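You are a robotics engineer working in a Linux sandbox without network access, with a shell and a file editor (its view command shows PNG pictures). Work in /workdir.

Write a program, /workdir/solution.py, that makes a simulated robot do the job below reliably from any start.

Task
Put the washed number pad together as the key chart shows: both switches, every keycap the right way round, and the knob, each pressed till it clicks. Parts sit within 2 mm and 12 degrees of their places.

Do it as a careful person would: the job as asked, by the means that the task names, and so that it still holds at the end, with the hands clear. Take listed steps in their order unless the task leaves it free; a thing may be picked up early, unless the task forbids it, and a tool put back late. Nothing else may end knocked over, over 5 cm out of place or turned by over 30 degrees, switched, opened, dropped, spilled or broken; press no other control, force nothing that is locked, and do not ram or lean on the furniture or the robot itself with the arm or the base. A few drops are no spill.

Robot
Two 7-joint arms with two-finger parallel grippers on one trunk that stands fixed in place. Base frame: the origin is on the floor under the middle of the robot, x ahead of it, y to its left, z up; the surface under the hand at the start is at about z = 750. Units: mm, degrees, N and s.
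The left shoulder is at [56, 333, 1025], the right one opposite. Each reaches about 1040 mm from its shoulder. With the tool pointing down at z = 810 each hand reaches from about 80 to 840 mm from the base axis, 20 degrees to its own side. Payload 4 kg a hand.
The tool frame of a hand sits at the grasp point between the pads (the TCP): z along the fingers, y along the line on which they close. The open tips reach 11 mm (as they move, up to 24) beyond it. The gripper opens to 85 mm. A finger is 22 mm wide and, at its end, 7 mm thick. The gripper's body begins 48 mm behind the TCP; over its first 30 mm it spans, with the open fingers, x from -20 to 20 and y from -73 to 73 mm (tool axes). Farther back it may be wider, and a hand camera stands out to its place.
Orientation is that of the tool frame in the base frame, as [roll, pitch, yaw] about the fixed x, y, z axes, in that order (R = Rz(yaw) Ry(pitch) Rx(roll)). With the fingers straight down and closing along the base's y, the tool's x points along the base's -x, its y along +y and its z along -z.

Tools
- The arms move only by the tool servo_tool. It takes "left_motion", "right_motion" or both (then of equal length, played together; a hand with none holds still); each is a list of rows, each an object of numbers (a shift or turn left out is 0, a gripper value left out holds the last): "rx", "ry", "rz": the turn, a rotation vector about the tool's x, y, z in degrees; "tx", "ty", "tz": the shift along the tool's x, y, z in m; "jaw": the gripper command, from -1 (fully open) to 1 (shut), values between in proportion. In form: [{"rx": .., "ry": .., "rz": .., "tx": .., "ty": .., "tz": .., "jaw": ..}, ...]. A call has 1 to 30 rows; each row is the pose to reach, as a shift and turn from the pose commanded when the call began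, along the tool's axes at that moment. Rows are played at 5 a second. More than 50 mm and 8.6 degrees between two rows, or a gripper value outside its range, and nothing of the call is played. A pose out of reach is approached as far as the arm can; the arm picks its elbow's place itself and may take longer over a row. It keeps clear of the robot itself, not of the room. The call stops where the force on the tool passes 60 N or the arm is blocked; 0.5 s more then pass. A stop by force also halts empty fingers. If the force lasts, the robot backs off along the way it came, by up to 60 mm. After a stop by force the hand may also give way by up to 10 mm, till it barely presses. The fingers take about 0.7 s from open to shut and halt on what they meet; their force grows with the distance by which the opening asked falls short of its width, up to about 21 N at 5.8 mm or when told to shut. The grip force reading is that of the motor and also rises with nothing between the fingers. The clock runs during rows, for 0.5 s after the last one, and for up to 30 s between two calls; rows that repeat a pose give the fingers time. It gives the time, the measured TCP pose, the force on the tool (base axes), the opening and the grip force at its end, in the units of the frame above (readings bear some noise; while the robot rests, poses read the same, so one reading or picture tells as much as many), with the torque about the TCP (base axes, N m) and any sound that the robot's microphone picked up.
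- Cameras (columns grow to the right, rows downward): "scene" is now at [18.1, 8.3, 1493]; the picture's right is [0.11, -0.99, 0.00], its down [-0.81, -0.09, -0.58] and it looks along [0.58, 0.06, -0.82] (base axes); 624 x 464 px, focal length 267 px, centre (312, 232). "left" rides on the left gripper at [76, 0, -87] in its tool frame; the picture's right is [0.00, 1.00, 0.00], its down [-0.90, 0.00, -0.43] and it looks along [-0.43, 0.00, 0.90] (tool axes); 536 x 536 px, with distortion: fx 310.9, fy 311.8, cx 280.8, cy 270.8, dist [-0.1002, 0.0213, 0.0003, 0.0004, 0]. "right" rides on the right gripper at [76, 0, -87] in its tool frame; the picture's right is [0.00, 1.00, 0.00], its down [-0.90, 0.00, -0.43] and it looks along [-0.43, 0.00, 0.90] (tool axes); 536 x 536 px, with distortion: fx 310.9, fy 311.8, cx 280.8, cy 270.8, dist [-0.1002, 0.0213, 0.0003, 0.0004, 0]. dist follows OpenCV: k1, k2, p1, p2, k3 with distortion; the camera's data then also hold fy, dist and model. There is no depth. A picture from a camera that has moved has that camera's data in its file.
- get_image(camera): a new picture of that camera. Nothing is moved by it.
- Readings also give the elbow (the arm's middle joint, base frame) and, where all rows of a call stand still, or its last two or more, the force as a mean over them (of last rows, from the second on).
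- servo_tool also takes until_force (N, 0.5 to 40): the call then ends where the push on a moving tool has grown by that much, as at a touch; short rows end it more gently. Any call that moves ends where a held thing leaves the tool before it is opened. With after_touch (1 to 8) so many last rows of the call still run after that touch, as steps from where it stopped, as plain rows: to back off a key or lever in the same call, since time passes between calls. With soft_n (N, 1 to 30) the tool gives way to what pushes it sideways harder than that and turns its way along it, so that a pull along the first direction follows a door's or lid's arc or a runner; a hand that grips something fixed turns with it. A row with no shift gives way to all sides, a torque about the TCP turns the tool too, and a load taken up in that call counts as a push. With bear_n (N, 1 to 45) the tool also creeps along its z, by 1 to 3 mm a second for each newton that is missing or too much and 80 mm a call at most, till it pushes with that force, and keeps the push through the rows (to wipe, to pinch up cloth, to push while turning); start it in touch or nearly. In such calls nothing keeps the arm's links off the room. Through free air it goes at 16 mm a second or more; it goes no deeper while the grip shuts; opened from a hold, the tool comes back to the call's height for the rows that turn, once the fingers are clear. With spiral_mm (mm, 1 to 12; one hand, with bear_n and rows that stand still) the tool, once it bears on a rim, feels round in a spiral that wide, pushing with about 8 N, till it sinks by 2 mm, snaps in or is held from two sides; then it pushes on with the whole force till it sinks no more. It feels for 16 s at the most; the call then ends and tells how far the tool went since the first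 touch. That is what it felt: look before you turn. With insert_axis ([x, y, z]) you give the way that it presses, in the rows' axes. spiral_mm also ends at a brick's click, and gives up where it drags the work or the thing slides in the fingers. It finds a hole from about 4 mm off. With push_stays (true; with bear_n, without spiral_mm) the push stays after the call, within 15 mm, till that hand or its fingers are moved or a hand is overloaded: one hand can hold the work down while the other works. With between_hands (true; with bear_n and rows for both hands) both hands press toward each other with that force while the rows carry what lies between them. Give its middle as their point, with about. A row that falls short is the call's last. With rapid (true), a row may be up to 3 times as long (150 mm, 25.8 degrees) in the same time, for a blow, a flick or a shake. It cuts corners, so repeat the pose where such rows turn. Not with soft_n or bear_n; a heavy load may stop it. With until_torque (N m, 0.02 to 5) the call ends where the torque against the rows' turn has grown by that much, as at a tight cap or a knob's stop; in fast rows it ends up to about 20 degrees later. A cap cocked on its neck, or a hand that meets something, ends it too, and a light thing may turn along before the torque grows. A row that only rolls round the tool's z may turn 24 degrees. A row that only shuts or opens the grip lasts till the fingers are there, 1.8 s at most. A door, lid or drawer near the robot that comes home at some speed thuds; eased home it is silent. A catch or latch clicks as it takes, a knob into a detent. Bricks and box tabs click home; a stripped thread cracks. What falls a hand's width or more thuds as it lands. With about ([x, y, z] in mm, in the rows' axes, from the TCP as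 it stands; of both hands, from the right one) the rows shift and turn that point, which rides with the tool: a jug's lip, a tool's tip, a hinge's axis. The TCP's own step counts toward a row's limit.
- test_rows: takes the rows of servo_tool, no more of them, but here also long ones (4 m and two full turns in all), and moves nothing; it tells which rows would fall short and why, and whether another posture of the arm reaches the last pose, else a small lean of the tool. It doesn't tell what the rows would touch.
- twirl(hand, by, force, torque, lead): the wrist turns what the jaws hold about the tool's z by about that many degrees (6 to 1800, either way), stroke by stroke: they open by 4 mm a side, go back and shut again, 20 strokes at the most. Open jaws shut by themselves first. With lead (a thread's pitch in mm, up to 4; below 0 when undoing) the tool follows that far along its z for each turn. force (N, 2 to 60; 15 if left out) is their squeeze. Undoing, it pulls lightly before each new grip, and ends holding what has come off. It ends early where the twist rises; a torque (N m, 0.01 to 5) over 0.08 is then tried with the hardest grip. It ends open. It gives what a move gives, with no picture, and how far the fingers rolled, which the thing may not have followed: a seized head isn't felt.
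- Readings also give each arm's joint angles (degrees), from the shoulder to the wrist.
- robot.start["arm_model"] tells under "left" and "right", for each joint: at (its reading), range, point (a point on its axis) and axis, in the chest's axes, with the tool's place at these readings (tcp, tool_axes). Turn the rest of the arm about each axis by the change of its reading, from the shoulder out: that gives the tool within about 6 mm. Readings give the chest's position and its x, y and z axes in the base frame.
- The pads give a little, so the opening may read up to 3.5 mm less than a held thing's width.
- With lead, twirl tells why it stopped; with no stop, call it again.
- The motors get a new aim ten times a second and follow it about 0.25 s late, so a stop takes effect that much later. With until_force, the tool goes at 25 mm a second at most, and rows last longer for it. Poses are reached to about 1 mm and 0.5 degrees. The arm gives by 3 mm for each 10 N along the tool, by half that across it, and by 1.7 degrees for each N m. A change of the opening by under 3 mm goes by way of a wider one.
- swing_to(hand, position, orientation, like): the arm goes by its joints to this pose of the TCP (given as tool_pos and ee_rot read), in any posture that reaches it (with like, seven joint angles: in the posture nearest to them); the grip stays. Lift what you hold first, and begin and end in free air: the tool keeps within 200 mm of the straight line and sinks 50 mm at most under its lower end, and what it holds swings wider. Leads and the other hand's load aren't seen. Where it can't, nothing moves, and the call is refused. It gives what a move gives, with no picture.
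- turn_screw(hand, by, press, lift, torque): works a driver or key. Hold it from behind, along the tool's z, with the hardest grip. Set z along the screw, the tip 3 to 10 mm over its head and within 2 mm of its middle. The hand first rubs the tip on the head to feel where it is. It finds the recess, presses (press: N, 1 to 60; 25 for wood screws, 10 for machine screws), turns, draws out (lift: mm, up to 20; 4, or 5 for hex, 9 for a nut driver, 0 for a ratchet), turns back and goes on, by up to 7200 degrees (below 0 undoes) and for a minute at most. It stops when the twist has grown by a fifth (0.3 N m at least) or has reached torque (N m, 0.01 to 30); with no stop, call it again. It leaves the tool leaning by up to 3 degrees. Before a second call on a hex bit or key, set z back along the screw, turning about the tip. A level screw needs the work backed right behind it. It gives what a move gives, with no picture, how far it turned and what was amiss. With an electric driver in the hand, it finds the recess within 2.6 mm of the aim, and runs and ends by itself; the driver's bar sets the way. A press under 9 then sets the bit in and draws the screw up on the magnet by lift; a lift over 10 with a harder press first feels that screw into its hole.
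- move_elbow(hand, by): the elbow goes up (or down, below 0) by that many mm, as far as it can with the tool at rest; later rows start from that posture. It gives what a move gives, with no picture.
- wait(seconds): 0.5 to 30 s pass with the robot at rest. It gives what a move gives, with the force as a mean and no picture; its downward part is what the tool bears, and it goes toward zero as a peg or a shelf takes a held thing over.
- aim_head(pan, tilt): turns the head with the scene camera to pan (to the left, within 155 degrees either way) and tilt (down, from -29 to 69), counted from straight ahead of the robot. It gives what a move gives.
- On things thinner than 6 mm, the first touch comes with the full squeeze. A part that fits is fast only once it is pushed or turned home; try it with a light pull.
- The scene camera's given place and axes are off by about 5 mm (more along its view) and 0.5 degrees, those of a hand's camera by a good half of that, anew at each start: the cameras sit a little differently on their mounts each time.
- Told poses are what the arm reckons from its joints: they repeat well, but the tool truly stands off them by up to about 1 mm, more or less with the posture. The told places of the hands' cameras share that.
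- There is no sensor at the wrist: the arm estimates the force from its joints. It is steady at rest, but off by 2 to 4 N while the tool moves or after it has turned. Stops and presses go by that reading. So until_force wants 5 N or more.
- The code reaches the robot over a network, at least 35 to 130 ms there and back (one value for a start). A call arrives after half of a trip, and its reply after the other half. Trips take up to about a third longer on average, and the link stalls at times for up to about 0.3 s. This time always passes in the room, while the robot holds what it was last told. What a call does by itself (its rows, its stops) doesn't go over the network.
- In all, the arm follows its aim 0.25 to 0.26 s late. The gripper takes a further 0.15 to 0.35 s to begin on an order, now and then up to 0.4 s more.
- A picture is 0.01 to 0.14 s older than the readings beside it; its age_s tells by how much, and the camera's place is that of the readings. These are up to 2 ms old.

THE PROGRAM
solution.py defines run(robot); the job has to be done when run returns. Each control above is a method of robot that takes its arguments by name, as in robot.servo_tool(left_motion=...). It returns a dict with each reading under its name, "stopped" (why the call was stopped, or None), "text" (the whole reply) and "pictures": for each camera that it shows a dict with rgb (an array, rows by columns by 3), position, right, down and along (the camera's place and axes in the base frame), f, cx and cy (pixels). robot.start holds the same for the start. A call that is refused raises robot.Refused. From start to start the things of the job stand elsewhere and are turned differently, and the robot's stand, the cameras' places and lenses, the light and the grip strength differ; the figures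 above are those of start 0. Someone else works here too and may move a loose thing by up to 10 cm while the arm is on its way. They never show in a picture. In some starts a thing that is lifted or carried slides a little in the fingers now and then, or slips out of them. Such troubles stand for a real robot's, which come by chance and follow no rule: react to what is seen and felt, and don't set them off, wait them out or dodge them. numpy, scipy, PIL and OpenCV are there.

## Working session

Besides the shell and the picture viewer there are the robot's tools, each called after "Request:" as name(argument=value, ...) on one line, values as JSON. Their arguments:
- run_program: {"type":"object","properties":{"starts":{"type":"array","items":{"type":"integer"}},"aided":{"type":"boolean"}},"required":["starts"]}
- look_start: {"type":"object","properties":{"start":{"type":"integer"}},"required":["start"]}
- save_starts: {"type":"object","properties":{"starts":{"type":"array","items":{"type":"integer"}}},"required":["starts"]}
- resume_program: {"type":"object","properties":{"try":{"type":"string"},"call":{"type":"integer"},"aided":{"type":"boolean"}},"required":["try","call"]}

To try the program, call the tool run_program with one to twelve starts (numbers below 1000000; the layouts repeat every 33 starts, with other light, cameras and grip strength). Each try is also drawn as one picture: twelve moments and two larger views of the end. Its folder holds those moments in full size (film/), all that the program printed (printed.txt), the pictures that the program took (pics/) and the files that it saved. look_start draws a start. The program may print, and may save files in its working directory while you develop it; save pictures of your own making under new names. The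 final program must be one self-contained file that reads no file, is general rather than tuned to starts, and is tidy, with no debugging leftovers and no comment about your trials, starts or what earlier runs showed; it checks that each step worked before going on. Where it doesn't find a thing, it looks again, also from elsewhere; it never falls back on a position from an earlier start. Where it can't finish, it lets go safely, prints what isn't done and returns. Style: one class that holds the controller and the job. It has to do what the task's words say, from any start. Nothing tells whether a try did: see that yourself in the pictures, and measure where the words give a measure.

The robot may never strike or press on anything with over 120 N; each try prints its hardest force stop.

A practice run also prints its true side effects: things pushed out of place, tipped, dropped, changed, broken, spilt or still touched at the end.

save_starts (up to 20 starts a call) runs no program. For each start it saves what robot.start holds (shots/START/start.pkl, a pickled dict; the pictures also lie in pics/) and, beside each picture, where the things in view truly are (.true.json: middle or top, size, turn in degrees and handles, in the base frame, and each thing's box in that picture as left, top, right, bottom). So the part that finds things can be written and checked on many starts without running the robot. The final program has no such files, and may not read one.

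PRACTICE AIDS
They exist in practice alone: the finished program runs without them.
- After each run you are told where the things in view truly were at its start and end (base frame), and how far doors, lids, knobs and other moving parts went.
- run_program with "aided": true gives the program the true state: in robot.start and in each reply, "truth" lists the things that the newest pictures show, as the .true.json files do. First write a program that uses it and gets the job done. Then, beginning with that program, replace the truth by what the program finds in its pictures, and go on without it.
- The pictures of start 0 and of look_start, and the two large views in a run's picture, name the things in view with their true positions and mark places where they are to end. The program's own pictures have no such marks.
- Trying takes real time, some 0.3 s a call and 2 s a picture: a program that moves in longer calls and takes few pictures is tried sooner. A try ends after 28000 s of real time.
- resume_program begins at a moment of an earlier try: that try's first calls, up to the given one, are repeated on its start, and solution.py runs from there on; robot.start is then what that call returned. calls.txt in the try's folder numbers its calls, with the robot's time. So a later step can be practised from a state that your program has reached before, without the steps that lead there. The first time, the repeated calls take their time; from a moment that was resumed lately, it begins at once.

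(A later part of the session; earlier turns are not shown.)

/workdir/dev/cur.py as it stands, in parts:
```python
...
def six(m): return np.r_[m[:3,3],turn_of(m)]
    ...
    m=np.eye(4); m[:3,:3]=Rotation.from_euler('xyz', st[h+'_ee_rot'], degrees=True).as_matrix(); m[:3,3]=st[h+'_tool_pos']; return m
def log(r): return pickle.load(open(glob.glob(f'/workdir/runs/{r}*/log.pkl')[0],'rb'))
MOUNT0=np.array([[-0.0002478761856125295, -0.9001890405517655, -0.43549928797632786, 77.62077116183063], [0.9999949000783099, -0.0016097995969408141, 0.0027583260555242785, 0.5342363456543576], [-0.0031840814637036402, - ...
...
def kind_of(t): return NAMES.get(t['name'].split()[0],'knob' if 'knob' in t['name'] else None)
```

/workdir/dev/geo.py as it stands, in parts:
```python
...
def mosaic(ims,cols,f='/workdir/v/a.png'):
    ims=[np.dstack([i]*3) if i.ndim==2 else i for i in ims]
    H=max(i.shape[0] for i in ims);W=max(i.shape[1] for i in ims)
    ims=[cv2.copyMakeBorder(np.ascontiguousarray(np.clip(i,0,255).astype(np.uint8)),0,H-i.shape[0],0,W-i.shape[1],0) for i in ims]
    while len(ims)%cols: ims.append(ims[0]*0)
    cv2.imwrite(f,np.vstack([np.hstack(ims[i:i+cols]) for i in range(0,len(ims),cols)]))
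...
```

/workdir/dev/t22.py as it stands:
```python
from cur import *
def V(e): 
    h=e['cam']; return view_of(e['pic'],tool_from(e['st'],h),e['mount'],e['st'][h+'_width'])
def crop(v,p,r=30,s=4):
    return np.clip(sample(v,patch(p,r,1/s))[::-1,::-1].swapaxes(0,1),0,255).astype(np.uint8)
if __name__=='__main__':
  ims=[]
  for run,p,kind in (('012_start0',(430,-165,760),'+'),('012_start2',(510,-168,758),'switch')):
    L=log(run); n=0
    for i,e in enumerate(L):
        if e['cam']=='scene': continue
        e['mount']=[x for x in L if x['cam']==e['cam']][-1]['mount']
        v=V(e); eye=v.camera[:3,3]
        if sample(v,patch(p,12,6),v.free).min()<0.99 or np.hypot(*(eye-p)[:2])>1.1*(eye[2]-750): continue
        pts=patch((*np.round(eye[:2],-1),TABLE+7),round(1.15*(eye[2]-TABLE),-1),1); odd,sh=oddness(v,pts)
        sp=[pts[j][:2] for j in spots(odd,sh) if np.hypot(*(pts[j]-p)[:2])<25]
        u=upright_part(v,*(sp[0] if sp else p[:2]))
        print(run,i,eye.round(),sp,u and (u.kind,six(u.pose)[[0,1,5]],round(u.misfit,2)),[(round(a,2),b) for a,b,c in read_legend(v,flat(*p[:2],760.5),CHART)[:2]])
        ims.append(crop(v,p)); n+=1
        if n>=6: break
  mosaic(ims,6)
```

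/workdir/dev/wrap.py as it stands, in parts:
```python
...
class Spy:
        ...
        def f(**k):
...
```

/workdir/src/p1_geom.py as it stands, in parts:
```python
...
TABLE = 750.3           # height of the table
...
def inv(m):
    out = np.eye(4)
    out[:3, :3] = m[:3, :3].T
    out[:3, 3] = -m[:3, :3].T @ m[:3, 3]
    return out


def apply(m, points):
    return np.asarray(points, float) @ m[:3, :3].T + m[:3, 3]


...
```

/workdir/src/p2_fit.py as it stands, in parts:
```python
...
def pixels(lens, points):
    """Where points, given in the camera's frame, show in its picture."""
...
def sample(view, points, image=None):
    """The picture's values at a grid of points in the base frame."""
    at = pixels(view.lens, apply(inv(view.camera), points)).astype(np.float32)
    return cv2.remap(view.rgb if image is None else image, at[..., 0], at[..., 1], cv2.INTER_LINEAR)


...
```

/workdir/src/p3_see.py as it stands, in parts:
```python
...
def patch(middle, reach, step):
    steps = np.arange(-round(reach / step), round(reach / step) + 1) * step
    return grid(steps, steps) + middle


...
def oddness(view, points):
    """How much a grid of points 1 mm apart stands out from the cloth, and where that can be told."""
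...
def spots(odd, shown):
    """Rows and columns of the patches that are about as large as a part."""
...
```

Request:
run_program(starts=[1,3,4,5,6,7,9,10,12,15], aided=true)

```text
start 1: the program ran to its end; ended at 735 s after 577 calls; force stops 0; side effects: none; picture: runs/019_start1/film.png
truly, at the start (base frame, mm): number pad middle [670.0, -50.0, 763.0], turned -90.0 degrees; loose key switch middle [730.0, -122.0, 758.0], turned -82.0 degrees; loose key switch middle [632.0, -166.0, 758.0], turned -78.0 degrees; lock keycap middle [754.0, 95.0, 755.0], turned -53.0 degrees; divide keycap middle [758.0, 239.0, 755.0], turned 92.0 degrees; times keycap middle [527.0, -158.0, 755.0], turned -169.0 degrees; minus keycap middle [639.0, 30.0, 755.0], turned -73.0 degrees; seven keycap middle [529.0, 54.0, 755.0], turned 176.0 degrees; eight keycap middle [590.0, 163.0, 755.0], turned -46.0 degrees; nine keycap middle [694.0, -146.0, 755.0], turned 154.0 degrees; plus keycap middle [508.0, -325.0, 755.0], turned 7.0 degrees; four keycap middle [565.0, 109.0, 755.0], turned -112.0 degrees; five keycap middle [787.0, -60.0, 755.0], turned -61.0 degrees; six keycap middle [684.0, 55.0, 755.0], turned -47.0 degrees; one keycap middle [590.0, -131.0, 755.0], turned 123.0 degrees; two keycap middle [518.0, -23.0, 755.0], turned -77.0 degrees
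truly, at the end (base frame, mm): number pad middle [670.0, -50.0, 763.0], turned -90.0 degrees; times keycap middle [696.0, -60.0, 778.0], turned -90.0 degrees; seven keycap middle [676.0, -22.0, 778.0], turned -93.0 degrees; plus keycap middle [667.0, -79.0, 778.0], turned -90.0 degrees; four keycap middle [657.0, -22.0, 778.0], turned -90.0 degrees; five keycap middle [657.0, -41.0, 778.0], turned -91.0 degrees; six keycap middle [657.0, -60.0, 778.0], turned -95.0 degrees; one keycap middle [572.0, 130.0, 755.0], turned -173.0 degrees; three keycap middle [638.0, -60.0, 778.0], turned -89.0 degrees; enter keycap middle [629.0, -79.0, 778.0], turned -89.0 degrees; zero keycap middle [619.0, -31.0, 778.0], turned -90.0 degrees; point keycap middle [579.0, -4.0, 755.0], turned -110.0 degrees; volume knob middle [669.0, 173.0, 758.0], turned -66.0 degrees
Stopped: no success with the 1
Not done: [('1', '1'), ('.', '.'), ('knob', 'knob')]

start 3: the program ran to its end; ended at 713 s after 556 calls; force stops 0; side effects: none; picture: runs/019_start3/film.png
truly, at the start (base frame, mm): number pad middle [688.0, -56.0, 763.0], turned -101.0 degrees; loose key switch middle [652.0, -153.0, 758.0], turned -74.0 degrees; loose key switch middle [548.0, -161.0, 758.0], turned -75.0 degrees; lock keycap middle [757.0, 115.0, 755.0], turned -173.0 degrees; divide keycap middle [672.0, 125.0, 755.0], turned 122.0 degrees; times keycap middle [539.0, -117.0, 755.0], turned 24.0 degrees; minus keycap middle [688.0, 42.0, 755.0], turned -115.0 degrees; seven keycap middle [550.0, -7.0, 755.0], turned -102.0 degrees; eight keycap middle [605.0, 154.0, 755.0], turned -33.0 degrees; nine keycap middle [585.0, -137.0, 755.0], turned 16.0 degrees; plus keycap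 middle [512.0, -270.0, 755.0], turned -20.0 degrees; four keycap middle [580.0, 103.0, 755.0], turned -30.0 degrees; five keycap middle [720.0, -171.0, 755.0], turned 158.0 degrees; one keycap middle [548.0, -218.0, 755.0], turned 162.0 degrees; two keycap middle [662.0, 82.0, 755.0], turned -129.0 degrees; three keycap middle [624.0, 245.0, 755.0], turned -54.0 degrees
truly, at the end (base frame, mm): number pad middle [801.0, 193.0, 763.0], turned -123.0 degrees; plus keycap middle [783.0, 171.0, 778.0], turned -124.0 degrees; enter keycap middle [751.0, 192.0, 778.0], turned -123.0 degrees; zero keycap middle [769.0, 237.0, 778.0], turned -124.0 degrees; volume knob middle [590.0, 210.0, 759.0], turned 156.0 degrees; key chart middle [620.0, 341.0, 865.0], turned 145.0 degrees
Stopped: no success with the 8
Not done: [('8', '8'), ('knob', 'knob')]

start 4: the program ran to its end; ended at 649 s after 531 calls; force stops 0; side effects: none; picture: runs/019_start4/film.png
truly, at the start (base frame, mm): number pad middle [620.0, -100.0, 763.0], turned -90.0 degrees; loose key switch middle [555.0, -207.0, 758.0], turned -91.0 degrees; loose key switch middle [493.0, -281.0, 758.0], turned -80.0 degrees; lock keycap middle [681.0, 52.0, 755.0], turned 171.0 degrees; divide keycap middle [570.0, 88.0, 755.0], turned 82.0 degrees; times keycap middle [620.0, -201.0, 755.0], turned 91.0 degrees; minus keycap middle [581.0, -4.0, 755.0], turned -69.0 degrees; seven keycap middle [506.0, -199.0, 755.0], turned 130.0 degrees; eight keycap middle [477.0, 70.0, 755.0], turned -128.0 degrees; nine keycap middle [561.0, -172.0, 755.0], turned -116.0 degrees; plus keycap middle [483.0, -334.0, 755.0], turned -83.0 degrees; four keycap middle [500.0, -26.0, 755.0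], turned -123.0 degrees; five keycap middle [676.0, -228.0, 755.0], turned -121.0 degrees; six keycap middle [580.0, 46.0, 755.0], turned 167.0 degrees; one keycap middle [539.0, -272.0, 755.0], turned -138.0 degrees; two keycap middle [542.0, 17.0, 755.0], turned -78.0 degrees
truly, at the end (base frame, mm): number pad middle [620.0, -100.0, 763.0], turned -90.0 degrees; loose key switch middle [646.0, -72.0, 769.0], turned -90.0 degrees; lock keycap middle [646.0, -72.0, 778.0], turned -90.0 degrees; divide keycap middle [646.0, -91.0, 778.0], turned -91.0 degrees; times keycap middle [646.0, -110.0, 778.0], turned -89.0 degrees; minus keycap middle [645.0, -129.0, 778.0], turned -89.0 degrees; seven keycap middle [626.0, -72.0, 778.0], turned -90.0 degrees; eight keycap middle [626.0, -91.0, 778.0], turned -90.0 degrees; nine keycap middle [626.0, -109.0, 779.0], turned -88.0 degrees; plus keycap middle [617.0, -129.0, 778.0], turned -90.0 degrees; four keycap middle [607.0, -72.0, 778.0], turned -87.0 degrees; six keycap middle [607.0, -110.0, 778.0], turned -90.0 degrees; one keycap middle [588.0, -72.0, 778.0], turned -90.0 degrees; two keycap middle [588.0, -91.0, 778.0], turned -90.0 degrees; three keycap middle [588.0, -110.0, 778.0], turned -91.0 degrees; enter keycap middle [579.0, -129.0, 778.0], turned -90.0 degrees
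Stopped: no success with the 9
Not done: [('9', '9'), ('knob', 'knob')]

start 5: the program ran to its end; ended at 686 s after 561 calls; force stops 0; side effects: none; picture: runs/019_start5/film.png
truly, at the start (base frame, mm): number pad middle [648.0, -142.0, 763.0], turned -85.0 degrees; loose key switch middle [628.0, -246.0, 758.0], turned -104.0 degrees; loose key switch middle [588.0, -261.0, 758.0], turned -63.0 degrees; lock keycap middle [641.0, 22.0, 755.0], turned -30.0 degrees; divide keycap middle [609.0, 116.0, 755.0], turned -164.0 degrees; times keycap middle [478.0, -263.0, 755.0], turned -107.0 degrees; minus keycap middle [673.0, -35.0, 755.0], turned -97.0 degrees; seven keycap middle [487.0, -55.0, 755.0], turned -122.0 degrees; eight keycap middle [540.0, 89.0, 755.0], turned -109.0 degrees; nine keycap middle [587.0, -224.0, 755.0], turned -174.0 degrees; plus keycap middle [536.0, -443.0, 755.0], turned 17.0 degrees; four keycap middle [555.0, -17.0, 755.0], turned -91.0 degrees; five keycap middle [671.0, -265.0, 755.0], turned -17.0 degrees; six keycap middle [480.0, -174.0, 755.0], turned -93.0 degrees; one keycap middle [475.0, -306.0, 755.0], turned -99.0 degrees; two keycap middle [516.0, -101.0, 755.0], turned -75.0 degrees
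truly, at the end (base frame, mm): number pad middle [647.0, -142.0, 763.0], turned -85.0 degrees; loose key switch middle [671.0, -111.0, 769.0], turned -85.0 degrees; loose key switch middle [609.0, -174.0, 769.0], turned -85.0 degrees; lock keycap middle [671.0, -111.0, 778.0], turned -86.0 degrees; divide keycap middle [672.0, -130.0, 778.0], turned -84.0 degrees; times keycap middle [674.0, -149.0, 778.0], turned -86.0 degrees; minus keycap middle [675.0, -168.0, 778.0], turned -86.0 degrees; seven keycap middle [652.0, -113.0, 778.0], turned -85.0 degrees; eight keycap middle [653.0, -132.0, 778.0], turned -85.0 degrees; nine keycap middle [655.0, -151.0, 778.0], turned -83.0 degrees; plus keycap middle [647.0, -171.0, 778.0], turned -85.0 degrees; four keycap middle [633.0, -114.0, 778.0], turned -85.0 degrees; five keycap middle [634.0, -133.0, 778.0], turned -82.0 degrees; six keycap middle [636.0, -152.0, 778.0], turned -87.0 degrees; one keycap middle [505.0, -271.0, 758.0], turned -96.0 degrees; two keycap middle [615.0, -135.0, 778.0], turned -85.0 degrees
Stopped: no success with the 1
Not done: [('1', '1'), ('knob', 'knob')]

start 6: the program ran to its end; ended at 564 s after 456 calls; force stops 0; side effects: none; picture: runs/019_start6/film.png
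truly, at the start (base frame, mm): number pad middle [660.0, 44.0, 763.0], turned -95.0 degrees; loose key switch middle [767.0, 75.0, 758.0], turned -95.0 degrees; loose key switch middle [558.0, 2.0, 758.0], turned -69.0 degrees; lock keycap middle [730.0, 151.0, 755.0], turned 176.0 degrees; divide keycap middle [713.0, 218.0, 755.0], turned -106.0 degrees; times keycap middle [650.0, -73.0, 755.0], turned -159.0 degrees; minus keycap middle [672.0, 155.0, 755.0], turned -91.0 degrees; seven keycap middle [543.0, 101.0, 755.0], turned -122.0 degrees; eight keycap middle [525.0, 247.0, 755.0], turned 115.0 degrees; nine keycap middle [586.0, -33.0, 755.0], turned 179.0 degrees; plus keycap middle [503.0, -35.0, 755.0], turned -9.0 degrees; four keycap middle [659.0, 240.0, 755.0], turned -62.0 degrees; five keycap middle [725.0, -78.0, 755.0], turned 76.0 degrees; six keycap middle [614.0, 195.0, 755.0], turned -120.0 degrees; one keycap middle [586.0, -77.0, 755.0], turned 8.0 degrees; two keycap middle [609.0, 152.0, 755.0], turned 111.0 degrees
truly, at the end (base frame, mm): number pad middle [651.0, 72.0, 763.0], turned -95.0 degrees; lock keycap middle [679.0, 99.0, 778.0], turned -95.0 degrees; divide keycap middle [677.0, 80.0, 778.0], turned -94.0 degrees; times keycap middle [676.0, 61.0, 778.0], turned -87.0 degrees; minus keycap middle [674.0, 42.0, 778.0], turned -93.0 degrees; seven keycap middle [660.0, 100.0, 778.0], turned -95.0 degrees; eight keycap middle [658.0, 81.0, 778.0], turned -92.0 degrees; nine keycap middle [657.0, 62.0, 778.0], turned -94.0 degrees; plus keycap middle [646.0, 44.0, 778.0], turned -94.0 degrees; four keycap middle [641.0, 102.0, 778.0], turned -94.0 degrees; five keycap middle [725.0, -78.0, 755.0], turned 76.0 degrees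; six keycap middle [638.0, 64.0, 778.0], turned -94.0 degrees; one keycap middle [622.0, 103.0, 778.0], turned -94.0 degrees; two keycap middle [620.0, 84.0, 778.0], turned -101.0 degrees; three keycap middle [619.0, 65.0, 778.0], turned -95.0 degrees; enter keycap middle [608.0, 47.0, 778.0], turned -98.0 degrees
Stopped: no success with the 5
Not done: [('5', '5'), ('knob', 'knob')]

start 7: the program ran to its end; ended at 615 s after 516 calls; force stops 0; side effects: none; picture: runs/019_start7/film.png
truly, at the start (base frame, mm): number pad middle [597.0, -86.0, 763.0], turned -90.0 degrees; loose key switch middle [536.0, -191.0, 758.0], turned -76.0 degrees; loose key switch middle [458.0, -251.0, 758.0], turned -120.0 degrees; lock keycap middle [614.0, 75.0, 755.0], turned 159.0 degrees; divide keycap middle [624.0, 30.0, 755.0], turned -125.0 degrees; times keycap middle [418.0, -112.0, 755.0], turned 79.0 degrees; minus keycap middle [620.0, -8.0, 755.0], turned -79.0 degrees; seven keycap middle [453.0, -17.0, 755.0], turned 68.0 degrees; eight keycap middle [474.0, 96.0, 755.0], turned -27.0 degrees; nine keycap middle [622.0, -238.0, 755.0], turned -144.0 degrees; plus keycap middle [482.0, -345.0, 755.0], turned -75.0 degrees; four keycap middle [561.0, 104.0, 755.0], turned -111.0 degrees; five keycap middle [638.0, -181.0, 755.0], turned 130.0 degrees; six keycap middle [554.0, 52.0, 755.0], turned -98.0 degrees; one keycap middle [431.0, -192.0, 755.0], turned 156.0 degrees; two keycap middle [541.0, 15.0, 755.0], turned 23.0 degrees
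truly, at the end (base frame, mm): number pad middle [597.0, -86.0, 763.0], turned -90.0 degrees; loose key switch middle [556.0, -114.0, 769.0], turned -90.0 degrees; lock keycap middle [622.0, -57.0, 778.0], turned -90.0 degrees; divide keycap middle [622.0, -76.0, 778.0], turned -89.0 degrees; times keycap middle [622.0, -95.0, 778.0], turned -90.0 degrees; minus keycap middle [622.0, -114.0, 778.0], turned -89.0 degrees; seven keycap middle [603.0, -57.0, 778.0], turned -89.0 degrees; eight keycap middle [603.0, -76.0, 778.0], turned -90.0 degrees; plus keycap middle [594.0, -114.0, 778.0], turned -90.0 degrees; four keycap middle [584.0, -57.0, 778.0], turned -90.0 degrees; five keycap middle [584.0, -76.0, 778.0], turned -89.0 degrees; six keycap middle [584.0, -95.0, 779.0], turned -86.0 degrees; one keycap middle [565.0, -57.0, 778.0], turned -89.0 degrees; two keycap middle [565.0, -76.0, 778.0], turned -90.0 degrees; three keycap middle [565.0, -95.0, 778.0], turned -90.0 degrees; enter keycap middle [556.0, -114.0, 778.0], turned -90.0 degrees
Stopped: no success with the 6
Not done: [('6', '6'), ('knob', 'knob')]

start 9: the program ran to its end; ended at 767 s after 626 calls; force stops 0; side effects: none; picture: runs/019_start9/film.png
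truly, at the start (base frame, mm): number pad middle [725.0, -47.0, 763.0], turned -83.0 degrees; loose key switch middle [800.0, -141.0, 758.0], turned -62.0 degrees; loose key switch middle [607.0, -191.0, 758.0], turned -98.0 degrees; lock keycap middle [609.0, 36.0, 755.0], turned 18.0 degrees; divide keycap middle [654.0, 144.0, 755.0], turned -131.0 degrees; times keycap middle [600.0, -153.0, 755.0], turned 173.0 degrees; minus keycap middle [843.0, -52.0, 755.0], turned -70.0 degrees; seven keycap middle [620.0, -13.0, 755.0], turned 126.0 degrees; eight keycap middle [642.0, 196.0, 755.0], turned 161.0 degrees; nine keycap middle [651.0, -151.0, 755.0], turned -171.0 degrees; plus keycap middle [584.0, -237.0, 755.0], turned -149.0 degrees; four keycap middle [563.0, 76.0, 755.0], turned -98.0 degrees; five keycap middle [744.0, -142.0, 755.0], turned -75.0 degrees; one keycap middle [702.0, -160.0, 755.0], turned -172.0 degrees; three keycap middle [609.0, 128.0, 755.0], turned 140.0 degrees; enter keycap middle [590.0, -361.0, 755.0], turned -61.0 degrees
truly, at the end (base frame, mm): number pad middle [725.0, -47.0, 763.0], turned -83.0 degrees; plus keycap middle [725.0, -75.0, 778.0], turned -88.0 degrees; enter keycap middle [687.0, -80.0, 778.0], turned -83.0 degrees; zero keycap middle [672.0, -34.0, 778.0], turned -84.0 degrees
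Stopped: no success with the 9
Not done: [('9', '9'), ('6', '6'), ('3', '3'), ('knob', 'knob')]

start 10: the program ran to its end; ended at 770 s after 640 calls; force stops 0; side effects: none; picture: runs/019_start10/film.png
truly, at the start (base frame, mm): number pad middle [623.0, -3.0, 763.0], turned -93.0 degrees; loose key switch middle [732.0, -40.0, 758.0], turned -61.0 degrees; loose key switch middle [522.0, -184.0, 758.0], turned -107.0 degrees; lock keycap middle [703.0, 144.0, 755.0], turned 157.0 degrees; divide keycap middle [654.0, 133.0, 755.0], turned -117.0 degrees; times keycap middle [483.0, -101.0, 755.0], turned 42.0 degrees; minus keycap middle [624.0, 75.0, 755.0], turned -179.0 degrees; seven keycap middle [499.0, 93.0, 755.0], turned -56.0 degrees; eight keycap middle [612.0, 196.0, 755.0], turned 11.0 degrees; nine keycap middle [499.0, -49.0, 755.0], turned -178.0 degrees; plus keycap middle [494.0, -250.0, 755.0], turned 51.0 degrees; four keycap middle [542.0, 208.0, 755.0], turned -160.0 degrees; five keycap middle [701.0, -84.0, 755.0], turned -78.0 degrees; six keycap middle [557.0, 139.0, 755.0], turned -112.0 degrees; one keycap middle [613.0, -126.0, 755.0], turned 148.0 degrees; two keycap middle [570.0, 84.0, 755.0], turned -107.0 degrees
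truly, at the end (base frame, mm): number pad middle [623.0, -4.0, 763.0], turned -93.0 degrees; loose key switch middle [650.0, 24.0, 769.0], turned -92.0 degrees; lock keycap middle [650.0, 24.0, 778.0], turned -93.0 degrees; divide keycap middle [649.0, 5.0, 778.0], turned -93.0 degrees; times keycap middle [648.0, -15.0, 778.0], turned -93.0 degrees; minus keycap middle [647.0, -34.0, 778.0], turned -90.0 degrees; seven keycap middle [631.0, 24.0, 778.0], turned -93.0 degrees; eight keycap middle [630.0, 5.0, 778.0], turned -90.0 degrees; nine keycap middle [629.0, -14.0, 778.0], turned -93.0 degrees; plus keycap middle [619.0, -32.0, 778.0], turned -93.0 degrees; four keycap middle [612.0, 25.0, 778.0], turned -94.0 degrees; five keycap middle [611.0, 6.0, 778.0], turned -91.0 degrees; six keycap middle [610.0, -13.0, 778.0], turned -93.0 degrees; one keycap middle [593.0, 26.0, 778.0], turned -93.0 degrees; two keycap middle [592.0, 7.0, 778.0], turned -93.0 degrees; enter keycap middle [581.0, -30.0, 778.0], turned -94.0 degrees
Stopped: a part has come loose and does not click again
Not done: [('3', '3'), ('.', '.'), ('knob', 'knob')]

start 12: the program ran to its end; ended at 737 s after 624 calls; force stops 0; side effects: none; picture: runs/019_start12/film.png
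truly, at the start (base frame, mm): number pad middle [623.0, -161.0, 763.0], turned -89.0 degrees; loose key switch middle [633.0, -283.0, 758.0], turned -109.0 degrees; loose key switch middle [473.0, -217.0, 758.0], turned -103.0 degrees; lock keycap middle [710.0, -19.0, 755.0], turned -111.0 degrees; divide keycap middle [643.0, 106.0, 755.0], turned -117.0 degrees; times keycap middle [473.0, -272.0, 755.0], turned -14.0 degrees; minus keycap middle [591.0, -57.0, 755.0], turned 11.0 degrees; seven keycap middle [480.0, -102.0, 755.0], turned 2.0 degrees; eight keycap middle [557.0, 62.0, 755.0], turned 33.0 degrees; nine keycap middle [586.0, -248.0, 755.0], turned -168.0 degrees; plus keycap middle [530.0, -355.0, 755.0], turned 167.0 degrees; four keycap middle [553.0, -8.0, 755.0], turned -121.0 degrees; five keycap middle [757.0, -161.0, 755.0], turned -88.0 degrees; six keycap middle [658.0, -74.0, 755.0], turned -3.0 degrees; one keycap middle [681.0, -243.0, 755.0], turned -163.0 degrees; two keycap middle [652.0, -30.0, 755.0], turned -149.0 degrees
truly, at the end (base frame, mm): number pad middle [623.0, -161.0, 763.0], turned -89.0 degrees; loose key switch middle [583.0, -191.0, 769.0], turned -90.0 degrees; loose key switch middle [648.0, -132.0, 769.0], turned -89.0 degrees; lock keycap middle [648.0, -132.0, 778.0], turned -95.0 degrees; divide keycap middle [643.0, 106.0, 755.0], turned -117.0 degrees; times keycap middle [649.0, -170.0, 778.0], turned -88.0 degrees; minus keycap middle [650.0, -189.0, 778.0], turned -89.0 degrees; seven keycap middle [629.0, -133.0, 778.0], turned -89.0 degrees; eight keycap middle [630.0, -152.0, 778.0], turned -88.0 degrees; nine keycap middle [630.0, -171.0, 778.0], turned -89.0 degrees; plus keycap middle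 [621.0, -190.0, 778.0], turned -89.0 degrees; four keycap middle [610.0, -133.0, 778.0], turned -89.0 degrees; six keycap middle [611.0, -171.0, 779.0], turned -85.0 degrees; one keycap middle [591.0, -133.0, 778.0], turned -88.0 degrees; two keycap middle [592.0, -152.0, 778.0], turned -89.0 degrees; three keycap middle [592.0, -171.0, 778.0], turned -89.0 degrees
Stopped: a part has come loose and does not click again
Not done: [('/', '/'), ('6', '6'), ('knob', 'knob')]

start 15: the program ran to its end; ended at 670 s after 560 calls; force stops 0; side effects: none; picture: runs/019_start15/film.png
truly, at the start (base frame, mm): number pad middle [600.0, 38.0, 763.0], turned -93.0 degrees; loose key switch middle [728.0, 9.0, 758.0], turned -74.0 degrees; loose key switch middle [615.0, -91.0, 758.0], turned -117.0 degrees; lock keycap middle [769.0, 196.0, 755.0], turned -179.0 degrees; divide keycap middle [557.0, 257.0, 755.0], turned 66.0 degrees; times keycap middle [486.0, -45.0, 755.0], turned -148.0 degrees; minus keycap middle [653.0, 161.0, 755.0], turned 150.0 degrees; seven keycap middle [487.0, 126.0, 755.0], turned -80.0 degrees; eight keycap middle [480.0, 213.0, 755.0], turned -12.0 degrees; nine keycap middle [484.0, -2.0, 755.0], turned 173.0 degrees; plus keycap middle [503.0, -167.0, 755.0], turned -109.0 degrees; four keycap middle [583.0, 118.0, 755.0], turned -122.0 degrees; five keycap middle [684.0, -57.0, 755.0], turned -33.0 degrees; six keycap middle [713.0, 77.0, 755.0], turned -69.0 degrees; one keycap middle [586.0, -50.0, 755.0], turned 179.0 degrees; two keycap middle [603.0, 176.0, 755.0], turned -65.0 degrees
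truly, at the end (base frame, mm): number pad middle [600.0, 38.0, 763.0], turned -93.0 degrees; seven keycap middle [608.0, 66.0, 778.0], turned -93.0 degrees; plus keycap middle [596.0, 10.0, 778.0], turned -91.0 degrees; enter keycap middle [558.0, 11.0, 778.0], turned -94.0 degrees; zero keycap middle [550.0, 59.0, 778.0], turned -94.0 degrees; point keycap middle [549.0, 31.0, 778.0], turned -91.0 degrees; volume knob middle [559.0, 323.0, 758.0], turned 111.0 degrees
Stopped: no success with the 5
Not done: [('5', '5'), ('knob', 'knob')]
```

```bash
cd /workdir; for d in runs/019*; do echo $d $(tail -1 $d/say.txt) $(head -c 150 $d/printed.txt) pops $(grep -c pop $d/say.txt); grep SETBACK $d/say.txt | cut -d' ' -f1,4- | tr '\n' ';'; echo; done
```

```text
runs/019_start1 577 p127 wall 1338.83 Stopped: no success with the 1 Not done: [('1', '1'), ('.', '.'), ('knob', 'knob')] pops 2
208 lost on the way;296 lost on the way;519 not found;576 not found;
runs/019_start10 640 p76 wall 1548.02 Stopped: a part has come loose and does not click again Not done: [('3', '3'), ('.', '.'), ('knob', 'knob')] pops 2
30 lost on the way;
runs/019_start12 624 p78 wall 1549.49 Stopped: a part has come loose and does not click again Not done: [('/', '/'), ('6', '6'), ('knob', 'knob')] pops 2
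46 not where it was seen;284 it fell beside its switch;
runs/019_start15 560 p132 wall 1207.36 Stopped: no success with the 5 Not done: [('5', '5'), ('knob', 'knob')] pops 0
389 not gripped;453 it fell beside its switch;508 not found;558 not found;
runs/019_start3 556 p115 wall 1313.29 Stopped: no success with the 8 Not done: [('8', '8'), ('knob', 'knob')] pops 0
94 lost on the way;327 lost on the way;361 lost on the way;371 lost on the way;517 not found;554 not found;
runs/019_start4 531 p124 wall 1223.02 Stopped: no success with the 9 Not done: [('9', '9'), ('knob', 'knob')] pops 0
418 it fell beside its switch;483 not found;529 not found;
runs/019_start5 561 p133 wall 1272.24 Stopped: no success with the 1 Not done: [('1', '1'), ('knob', 'knob')] pops 0
135 lost on the way;295 lost on the way;504 not found;559 not found;
runs/019_start6 456 p80 wall 1042.59 Stopped: no success with the 5 Not done: [('5', '5'), ('knob', 'knob')] pops 2
450 out of reach;453 out of reach;
runs/019_start7 516 p116 wall 1188.91 Stopped: no success with the 6 Not done: [('6', '6'), ('knob', 'knob')] pops 0
103 it fell beside its switch;495 not found;515 no free way for the arm;
runs/019_start9 626 p135 wall 1504.85 Stopped: no success with the 9 Not done: [('9', '9'), ('6', '6'), ('3', '3'), ('knob', 'knob')] pops 3
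187 lost on the way;351 it fell beside its switch;467 it fell beside its switch;572 not found;624 not found;
```

```bash
cd /workdir; for s in 4 7 9 12 15; do echo == $s; grep -B5 "fell beside" runs/019_start$s/say.txt | grep -v SETBACK| cut -c1-90; done; cd dev; cat > t28.py <<'E'
from t22 import *
import re
ims=[]
for s in (4,7,9,12,15):
    L=log(f'019_start{s}/'[:-1]) if 0 else pickle.load(open(f'/workdir/runs/019_start{s}/log.pkl','rb'))
    for m in re.finditer(r'p(\d+) SETBACK it fell',open(f'/workdir/runs/019_start{s}/say.txt').read()):
        i=int(m[1])
        for j in (i-2,i-1,i):
            e=L[j]; v=V(e); k=L[i]['kind']; f=L[i]['face']
            t=[t for t in e['truth'] if kind_of(t)==k]; P=[t for t in e['truth'] if t['name']=='number pad'][0]
            if t and j>i-2: print(s,j,k,(np.array(t[0]['centre'])-f[:3,3]).round(1),t[0]['yaw'],t[0]['tilt'],P['centre'],P['yaw'],six(L[i]['pad'])[[0,1,2,5]])
            c=pixels(v.lens,apply(inv(v.camera),f[:3,3])).astype(int); im=e['pic']['rgb'].copy(); cv2.circle(im,tuple(c.tolist()),1,(0,255,0))
            ims.append(cv2.resize(im[c[1]-60:c[1]+60,c[0]-60:c[0]+60,::-1],None,fx=2,fy=2))
mosaic(ims,6)
E
sed -i "s#glob.glob(f'/workdir/runs/{r}\*/log.pkl')\[0\]#f'/workdir/runs/{r}/log.pkl'#" cur.py; python3 t28.py
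```

```text
== 4
412 p75 held 9 [0.25, -0.12] 0.3 0.8 9 [0.0, 0.0, 0.0] 16.4
412 p75 pad [619.89, -99.89, 766.19, -0.0, 0.0, -89.41] 0.21 0.9
416 p76 held 9 [0.05, 0.03] 0.35 0.84 9 [0.0, 0.0, 0.0] 16.4
416 p76 release [0.78, 0.99, 13.61, 0.3, -0.1, -0.14] 16.4
418 p77 sits 9 0.83 6 [0.0, 3.5, 180.0]
== 7
97 p18 held 6 [0.77, -0.04] 0.82 0.85 6 [0.5, 0.0, 0.0] 15.9
97 p18 pad [596.5, -85.06, 766.48, -0.0, 0.0, -90.28] 0.18 0.84
101 p19 held 6 [-0.15, -0.02] 0.37 0.85 6 [0.0, 0.0, 0.0] 15.9
101 p19 release [-0.12, 0.7, 12.91, 0.0, -0.3, -0.32] 15.9
103 p20 sits 6 0.6 9 [0.5, 3.0, -170.0]
== 9
345 p58 held 3 [0.14, -0.43] 0.33 0.87 3 [0.0, -0.5, 0.0] 16.5
345 p58 pad [725.24, -46.74, 767.2, -0.0, 0.0, -83.24] 0.2 0.84
349 p59 held 3 [-0.01, -0.0] 0.32 0.88 3 [0.0, 0.0, 0.0] 16.5
349 p59 release [-1.06, 0.18, 13.6, 0.0, 0.1, 0.06] 16.5
351 p60 sits 3 0.54 5 [-4.0, -4.0, -90.0]
--
461 p74 held 6 [-0.48, 0.31] 0.2 0.85 6 [-0.5, 0.5, 0.0] 17.3
461 p74 pad [724.98, -47.17, 767.25, -0.0, 0.0, -82.84] 0.17 0.65
465 p75 held 6 [-0.0, 0.03] 0.2 0.9 6 [0.0, 0.0, 0.0] 17.3
465 p75 release [0.07, 1.77, 18.25, 0.1, 0.28, -0.05] 17.3
467 p76 sits 6 0.58 . [-4.0, 1.0, -90.0]
== 12
278 p52 held 6 [-0.14, -0.04] 0.22 0.89 6 [-0.5, 0.0, 0.0] 16.0
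278 p52 pad [623.3, -161.39, 766.75, -0.0, 0.0, -88.57] 0.09 0.68
282 p53 held 6 [-0.0, -0.01] 0.25 0.87 6 [-0.5, -0.0, 0.0] 16.0
282 p53 release [-0.53, 0.35, 12.65, 0.0, -0.1, 0.07] 16.0
284 p54 sits 6 0.84 9 [-0.5, 3.0, 180.0]
== 15
447 p81 held 5 [0.68, -0.03] 0.27 0.71 5 [0.5, 0.0, 0.0] 16.3
447 p81 pad [599.21, 37.78, 766.33, -0.0, 0.0, -93.23] 0.07 0.69
451 p82 held 5 [-0.16, 0.0] 0.56 0.69 5 [-0.5, 0.0, 0.0] 16.3
451 p82 release [-0.19, 0.22, 15.07, -0.09, -0.1, -0.1] 16.3
453 p83 sits 5 0.78 9 [-1.0, 3.5, 180.0]
4 76 9 [ 0.7 -1.6  1.9] -90.0 1 [620.0, -100.0, 763.0] -90.0 [619.89 -99.89 766.19 -89.41]
4 77 9 [-0.3  0.4 -4.1] -88.0 0 [620.0, -100.0, 763.0] -90.0 [619.89 -99.89 766.19 -89.41]
7 19 6 [1.2 0.5 0.6] -90.0 1 [597.0, -86.0, 763.0] -90.0 [596.5  -85.06 766.48 -90.28]
7 20 6 [ 0.2 -1.5 -4.4] -90.0 0 [597.0, -86.0, 763.0] -90.0 [596.5  -85.06 766.48 -90.28]
9 59 3 [0.2 0.9 1.9] -84.0 0 [725.0, -47.0, 763.0] -83.0 [725.24 -46.74 767.2  -83.24]
9 60 3 [-1.8 -0.1 -4.1] -83.0 32 [725.0, -47.0, 763.0] -83.0 [725.24 -46.74 767.2  -83.24]
9 75 6 [1.4 0.2 6.8] -81.0 2 [725.0, -47.0, 763.0] -83.0 [724.98 -47.17 767.25 -82.84]
9 76 6 [ 9.4  1.2 -4.2] -84.0 53 [725.0, -47.0, 763.0] -83.0 [724.98 -47.17 767.25 -82.84]
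12 53 6 [0.2 0.2 0.4] -88.0 1 [623.0, -161.0, 763.0] -89.0 [ 623.3  -161.39  766.75  -88.57]
12 54 6 [ 0.2  0.2 -4.6] -89.0 0 [623.0, -161.0, 763.0] -89.0 [ 623.3  -161.39  766.75  -88.57]
15 82 5 [ 0.9 -0.   2.8] -92.0 0 [600.0, 38.0, 763.0] -93.0 [599.21  37.78 766.33 -93.23]
15 83 5 [ 0.9 -0.  -4.2] -93.0 0 [600.0, 38.0, 763.0] -93.0 [599.21  37.78 766.33 -93.23]
```

View /workdir/v/a.png

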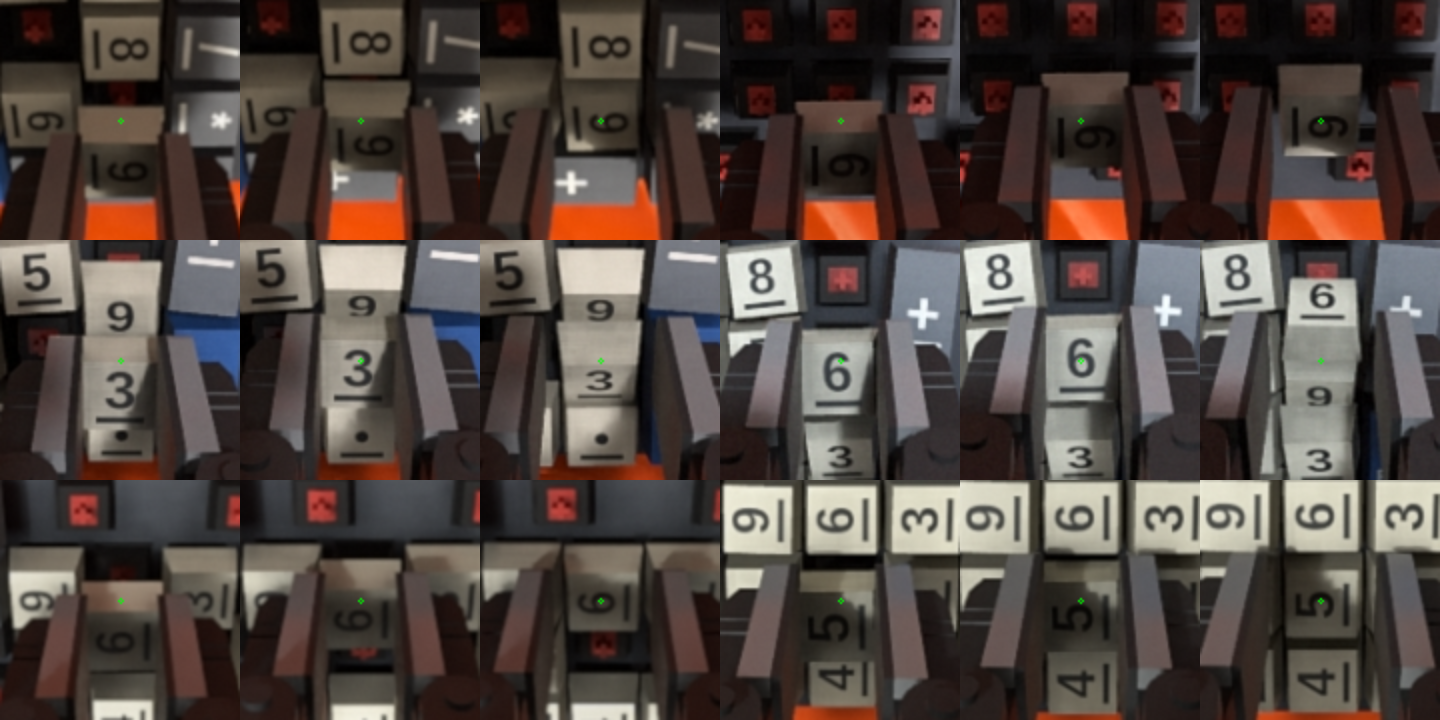

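View /workdir/runs/019_start3/film.png

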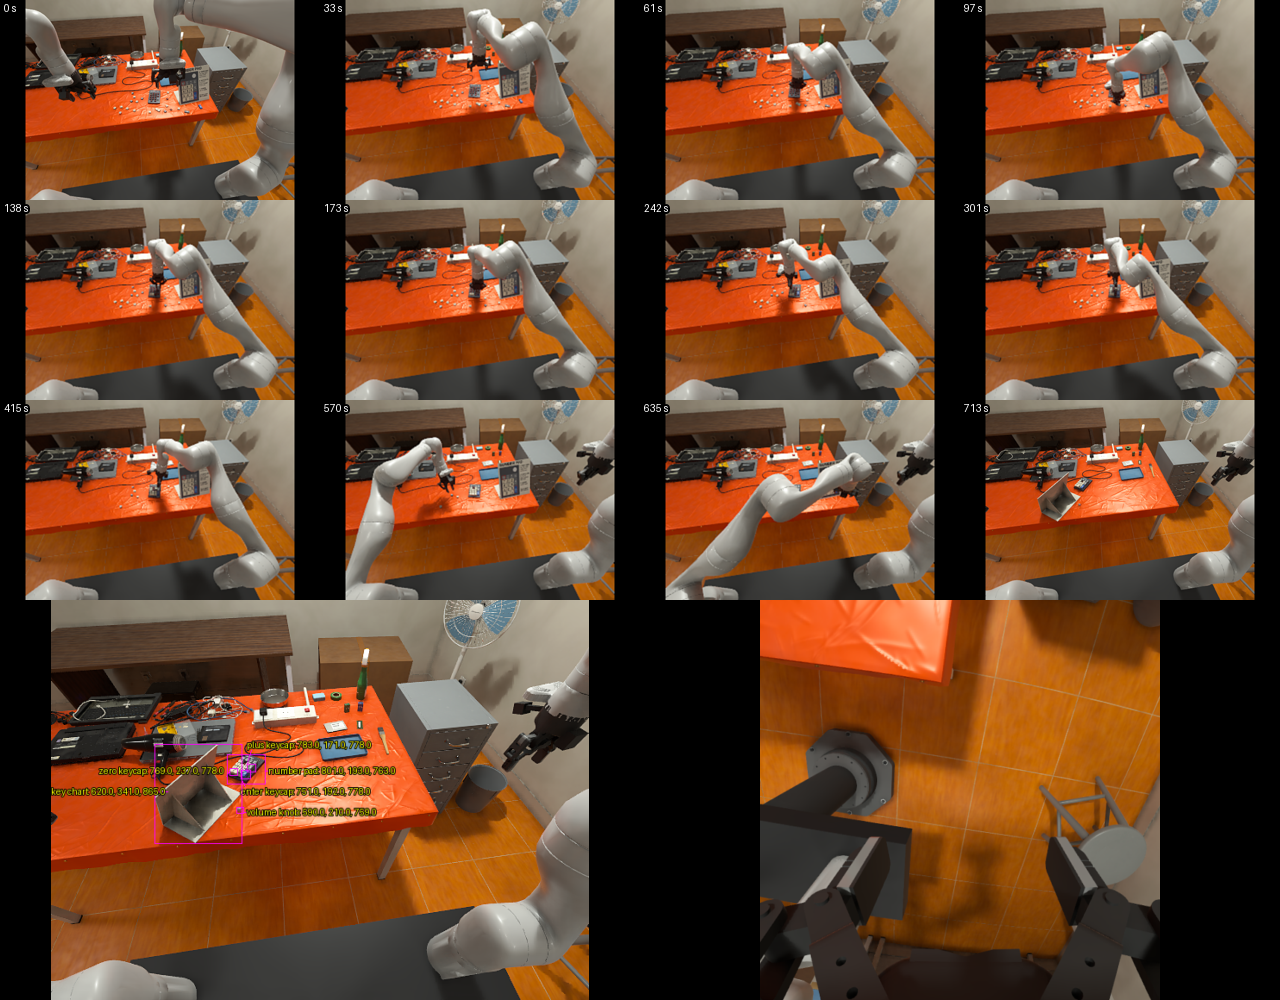

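```bash
cd /workdir/dev; cat > t29.py <<'E'
from t22 import *
import re
for s in (1,3,5,9,10):
    L=log(f'019_start{s}'); S=open(f'/workdir/runs/019_start{s}/say.txt').read().split('\n'); M={int(l.split()[0]):l for l in open(f'/workdir/runs/019_start{s}/moves.txt')}
    for n,l in enumerate(S):
        if ' grip ' in l: g=l.split()
        if ' shut ' in l: c0=int(l.split()[0])
        if ' held ' in l and ' grip ' in S[n+1]: print(s,'  slid',l[:70])
        if 'lost on' in l:
            c=int(l.split()[0]); p=int(l.split()[1][1:]); k=g[3]
            t=[t for e in L[p+1:] for t in e['truth'] or [] if kind_of(t)==k][:1]
            print(s,c,k,'dt',round(float(M[c].split()[1])-float(M[c0].split()[1]),1),c-c0,'from',*g[5:7],'at',*M[c].split()[3:6],[(x['centre'],x['tilt']) for x in t],S[n-1].split('>')[-1][:90] if s==1 else '')
    print(s,'pad',[ (i,t['centre'],t['yaw']) for i,e in enumerate(L) for t in e['truth'] or [] if t['name']=='number pad'][-1])
E
python3 t29.py
```

```text
1 208 1 dt 4.0 2 from [590.0, -130.32, at [613.9, -75.3, 817.1] [([572.0, 130.0, 755.0], 180)]  stopped in row 11 (right hand): the held thing left the tool; the commanded pose is now t
1 296 . dt 4.0 2 from [570.69, 240.9, at [613.4, -28.8, 816.6] []  stopped in row 12 (left hand): the held thing left the tool; the commanded pose is now th
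1 pad (127, [670.0, -50.0, 763.0], -90.0)
3 94 9 dt 2.7 2 from [585.15, -136.38, at [608.5, -120.4, 817.8] [([605.0, -126.0, 755.0], 0)] 
3 327 8 dt 3.1 2 from [605.23, 153.33, at [653.6, 37.5, 817.3] [([644.0, 79.0, 758.0], 98)] 
3 361 Num dt 4.4 2 from [756.75, 116.25, at [716.8, -31.5, 819.1] [([777.0, 18.0, 755.0], 0)] 
3 371 / dt 3.0 2 from [673.51, 125.19, at [682.9, 79.3, 817.3] [([673.0, 124.0, 755.0], 0)] 
3 pad (115, [801.0, 193.0, 763.0], -123.0)
5 135 1 dt 2.7 2 from [475.19, -305.93, at [514.8, -250.9, 815.7] [([505.0, -271.0, 758.0], 98)] 
5   slid 147 p27 held 7 [0.66, -0.35] 0.29 0.53 Enter [-2.5, 2.0, -90.0] 16.3
5 295 Num dt 3.5 2 from [640.3, 22.45, at [670.7, -107.6, 819.4] [([651.0, -22.0, 755.0], 0)] 
5 pad (133, [647.0, -142.0, 763.0], -85.0)
9   slid 62 p15 held switch [2.16, -0.43] 0.32 0.6 * [1.0, 2.0, -170.0] 13.5
9 187 9 dt 4.0 2 from [650.82, -151.21, at [720.0, -71.1, 818.6] [([713.0, -81.0, 788.0], 0)] 
9   slid 330 p56 held 3 [-1.74, -0.06] 0.28 0.92 3 [-1.5, 0.0, 0.0] 15.7
9 pad (135, [725.0, -47.0, 763.0], -83.0)
10 30 switch dt 3.2 2 from [521.04, -183.64, at [579.8, -28.9, 820.6] [([732.0, -40.0, 758.0], 0)] 
10 pad (76, [623.0, -4.0, 763.0], -93.0)
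```

```bash
cd /workdir/dev; cat > t30.py <<'E'
from t22 import *
ims=[]; C=[]
for s,p,k,i0 in ((1,(572,130,756),'1',45),(1,(579,-4,756),'.',60),(3,(644,79,758),'8',65),(5,(505,-271,758),'1',30)):
    L=log(f'019_start{s}'); o=[]
    tr=[t for e in L[i0:] for t in e['truth'] or [] if kind_of(t)==k][:1]; print(s,k,tr)
    for i,e in enumerate(L):
        if e['cam']=='scene' or i<i0: continue
        v=V(e); eye=v.camera[:3,3]
        if sample(v,patch(p,16,8),v.free).min()<0.99 or np.hypot(*(eye-p)[:2])>1.1*(eye[2]-750): continue
        pts=patch((*np.round(eye[:2],-1),TABLE+7),round(1.15*(eye[2]-TABLE),-1),1); odd,sh=oddness(v,pts)
        sp=[pts[j] for j in spots(odd,sh) if np.hypot(*(pts[j]-p)[:2])<15]
        o.append((np.linalg.norm(eye-p),i,len(sp),crop(v,p,22,4)[...,::-1]))
        if sp: C.append((e,sp[0],k,tr and tr[0]))
    o.sort(key=lambda x:x[0]); print([(round(a),b,c) for a,b,c,d in o][:14]); ims+=[x[3] for x in o[:8]]+[o[0][3]*0]*(8-len(o))
mosaic(ims,8); pickle.dump(C,open('top.pkl','wb'))
E
python3 t30.py; cd ..; for s in 10 12; do grep -m1 -B3 -A7 pop runs/019_start$s/say.txt | cut -c1-100; grep pop runs/019_start$s/say.txt | cut -c1-80; done
```

```text
1 1 [{'name': 'one keycap', 'centre': [572.0, 130.0, 755.0], 'size': [18.0, 18.0, 10.0], 'yaw': -173.0, 'tilt': 180, 'foot_top_z': [750.0, 760.0]}]
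[(160, 50, 1), (189, 93, 1), (197, 121, 1), (201, 84, 1), (202, 109, 1), (211, 124, 1), (213, 83, 1), (214, 96, 1), (229, 123, 1), (232, 77, 1), (233, 90, 1), (271, 100, 1), (290, 82, 1), (291, 107, 1)]
1 . []
[(190, 77, 1), (190, 90, 1), (192, 118, 1), (193, 108, 1), (193, 83, 1), (201, 66, 1), (201, 65, 1), (206, 109, 1), (207, 64, 1), (207, 84, 1), (232, 93, 1), (236, 121, 1), (241, 80, 1), (272, 114, 1)]
3 8 [{'name': 'eight keycap', 'centre': [644.0, 79.0, 758.0], 'size': [18.0, 18.0, 10.0], 'yaw': -171.0, 'tilt': 98, 'foot_top_z': [749.0, 768.0]}]
[(174, 79, 1), (191, 71, 1), (191, 72, 1), (198, 70, 1), (199, 67, 1), (199, 68, 1), (204, 66, 1), (213, 109, 0), (288, 78, 1), (291, 83, 1), (298, 85, 1), (322, 86, 1), (356, 92, 1)]
5 1 [{'name': 'one keycap', 'centre': [505.0, -271.0, 758.0], 'size': [18.0, 18.0, 10.0], 'yaw': -96.0, 'tilt': 98, 'foot_top_z': [749.0, 768.0]}]
[(162, 57, 1), (165, 40, 0), (183, 53, 1), (199, 123, 1), (200, 96, 1), (220, 84, 1), (221, 108, 1), (221, 87, 1), (222, 111, 1), (223, 118, 1), (224, 93, 1), (225, 85, 1), (232, 88, 1), (238, 90, 1)]
406 p75 held Num [0.01, -0.13] 0.29 0.87 Num [0.0, 0.0, 0.0] 16.8
406 p75 release [1.31, 0.15, 13.85, 0.1, -0.3, 0.05] 16.8
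408 p76 sits Num 0.84 Num [0.0, -0.0, 0.0]
412 p76    > heard: pop, snap [1.5, 3.3, 14.8]
412 p76 pressed Num 15 [-0.61, -0.02, -1.25] [1.5, 3.3, 14.8] 17 1
417 p76    > [0.7, 3.5, 15.4]
417 p76 pressed 7 15 [-0.49, -0.43, -1.15] [0.7, 3.5, 15.4] 17 1
422 p76    > [2.4, 3.7, 15.2]
422 p76 pressed / 15 [0.1, 0.0, -1.25] [2.4, 3.7, 15.2] 17 1
427 p76    > [1.1, 7.2, 15.4]
427 p76 pressed 8 15 [0.13, 0.39, -1.05] [1.1, 7.2, 15.4] 17 1
412 p76    > heard: pop, snap [1.5, 3.3, 14.8]
537 p76    > heard: pop [-0.3, 6.1, 23.4]
413 p77 held Num [0.04, -0.01] 0.14 0.95 Num [0.0, 0.0, 0.0] 16.3
413 p77 release [0.08, 0.44, 14.4, 0.3, -0.0, -0.08] 16.3
415 p78 sits Num 0.91 Num [0.5, 0.0, -10.0]
419 p78    > heard: snap, pop [1.2, 2.8, 15.2]
419 p78 pressed Num 15 [-0.08, 0.29, -1.3] [1.2, 2.8, 15.2] 17 1
423 p78    > [2.5, 3.3, 14.6]
423 p78 pressed 7 15 [0.26, 0.67, -1.41] [2.5, 3.3, 14.6] 17 1
427 p78    > [0.5, 4.3, 15.2]
427 p78 pressed 8 15 [-0.22, -0.38, -1.6] [0.5, 4.3, 15.2] 17 1
431 p78    > [1.2, 3.7, 15.4]
431 p78 pressed Num 15 [-0.48, 0.09, -1.4] [1.2, 3.7, 15.4] 17 1
419 p78    > heard: snap, pop [1.2, 2.8, 15.2]
536 p78    > heard: pop [3.7, 3.5, 0.4]
```

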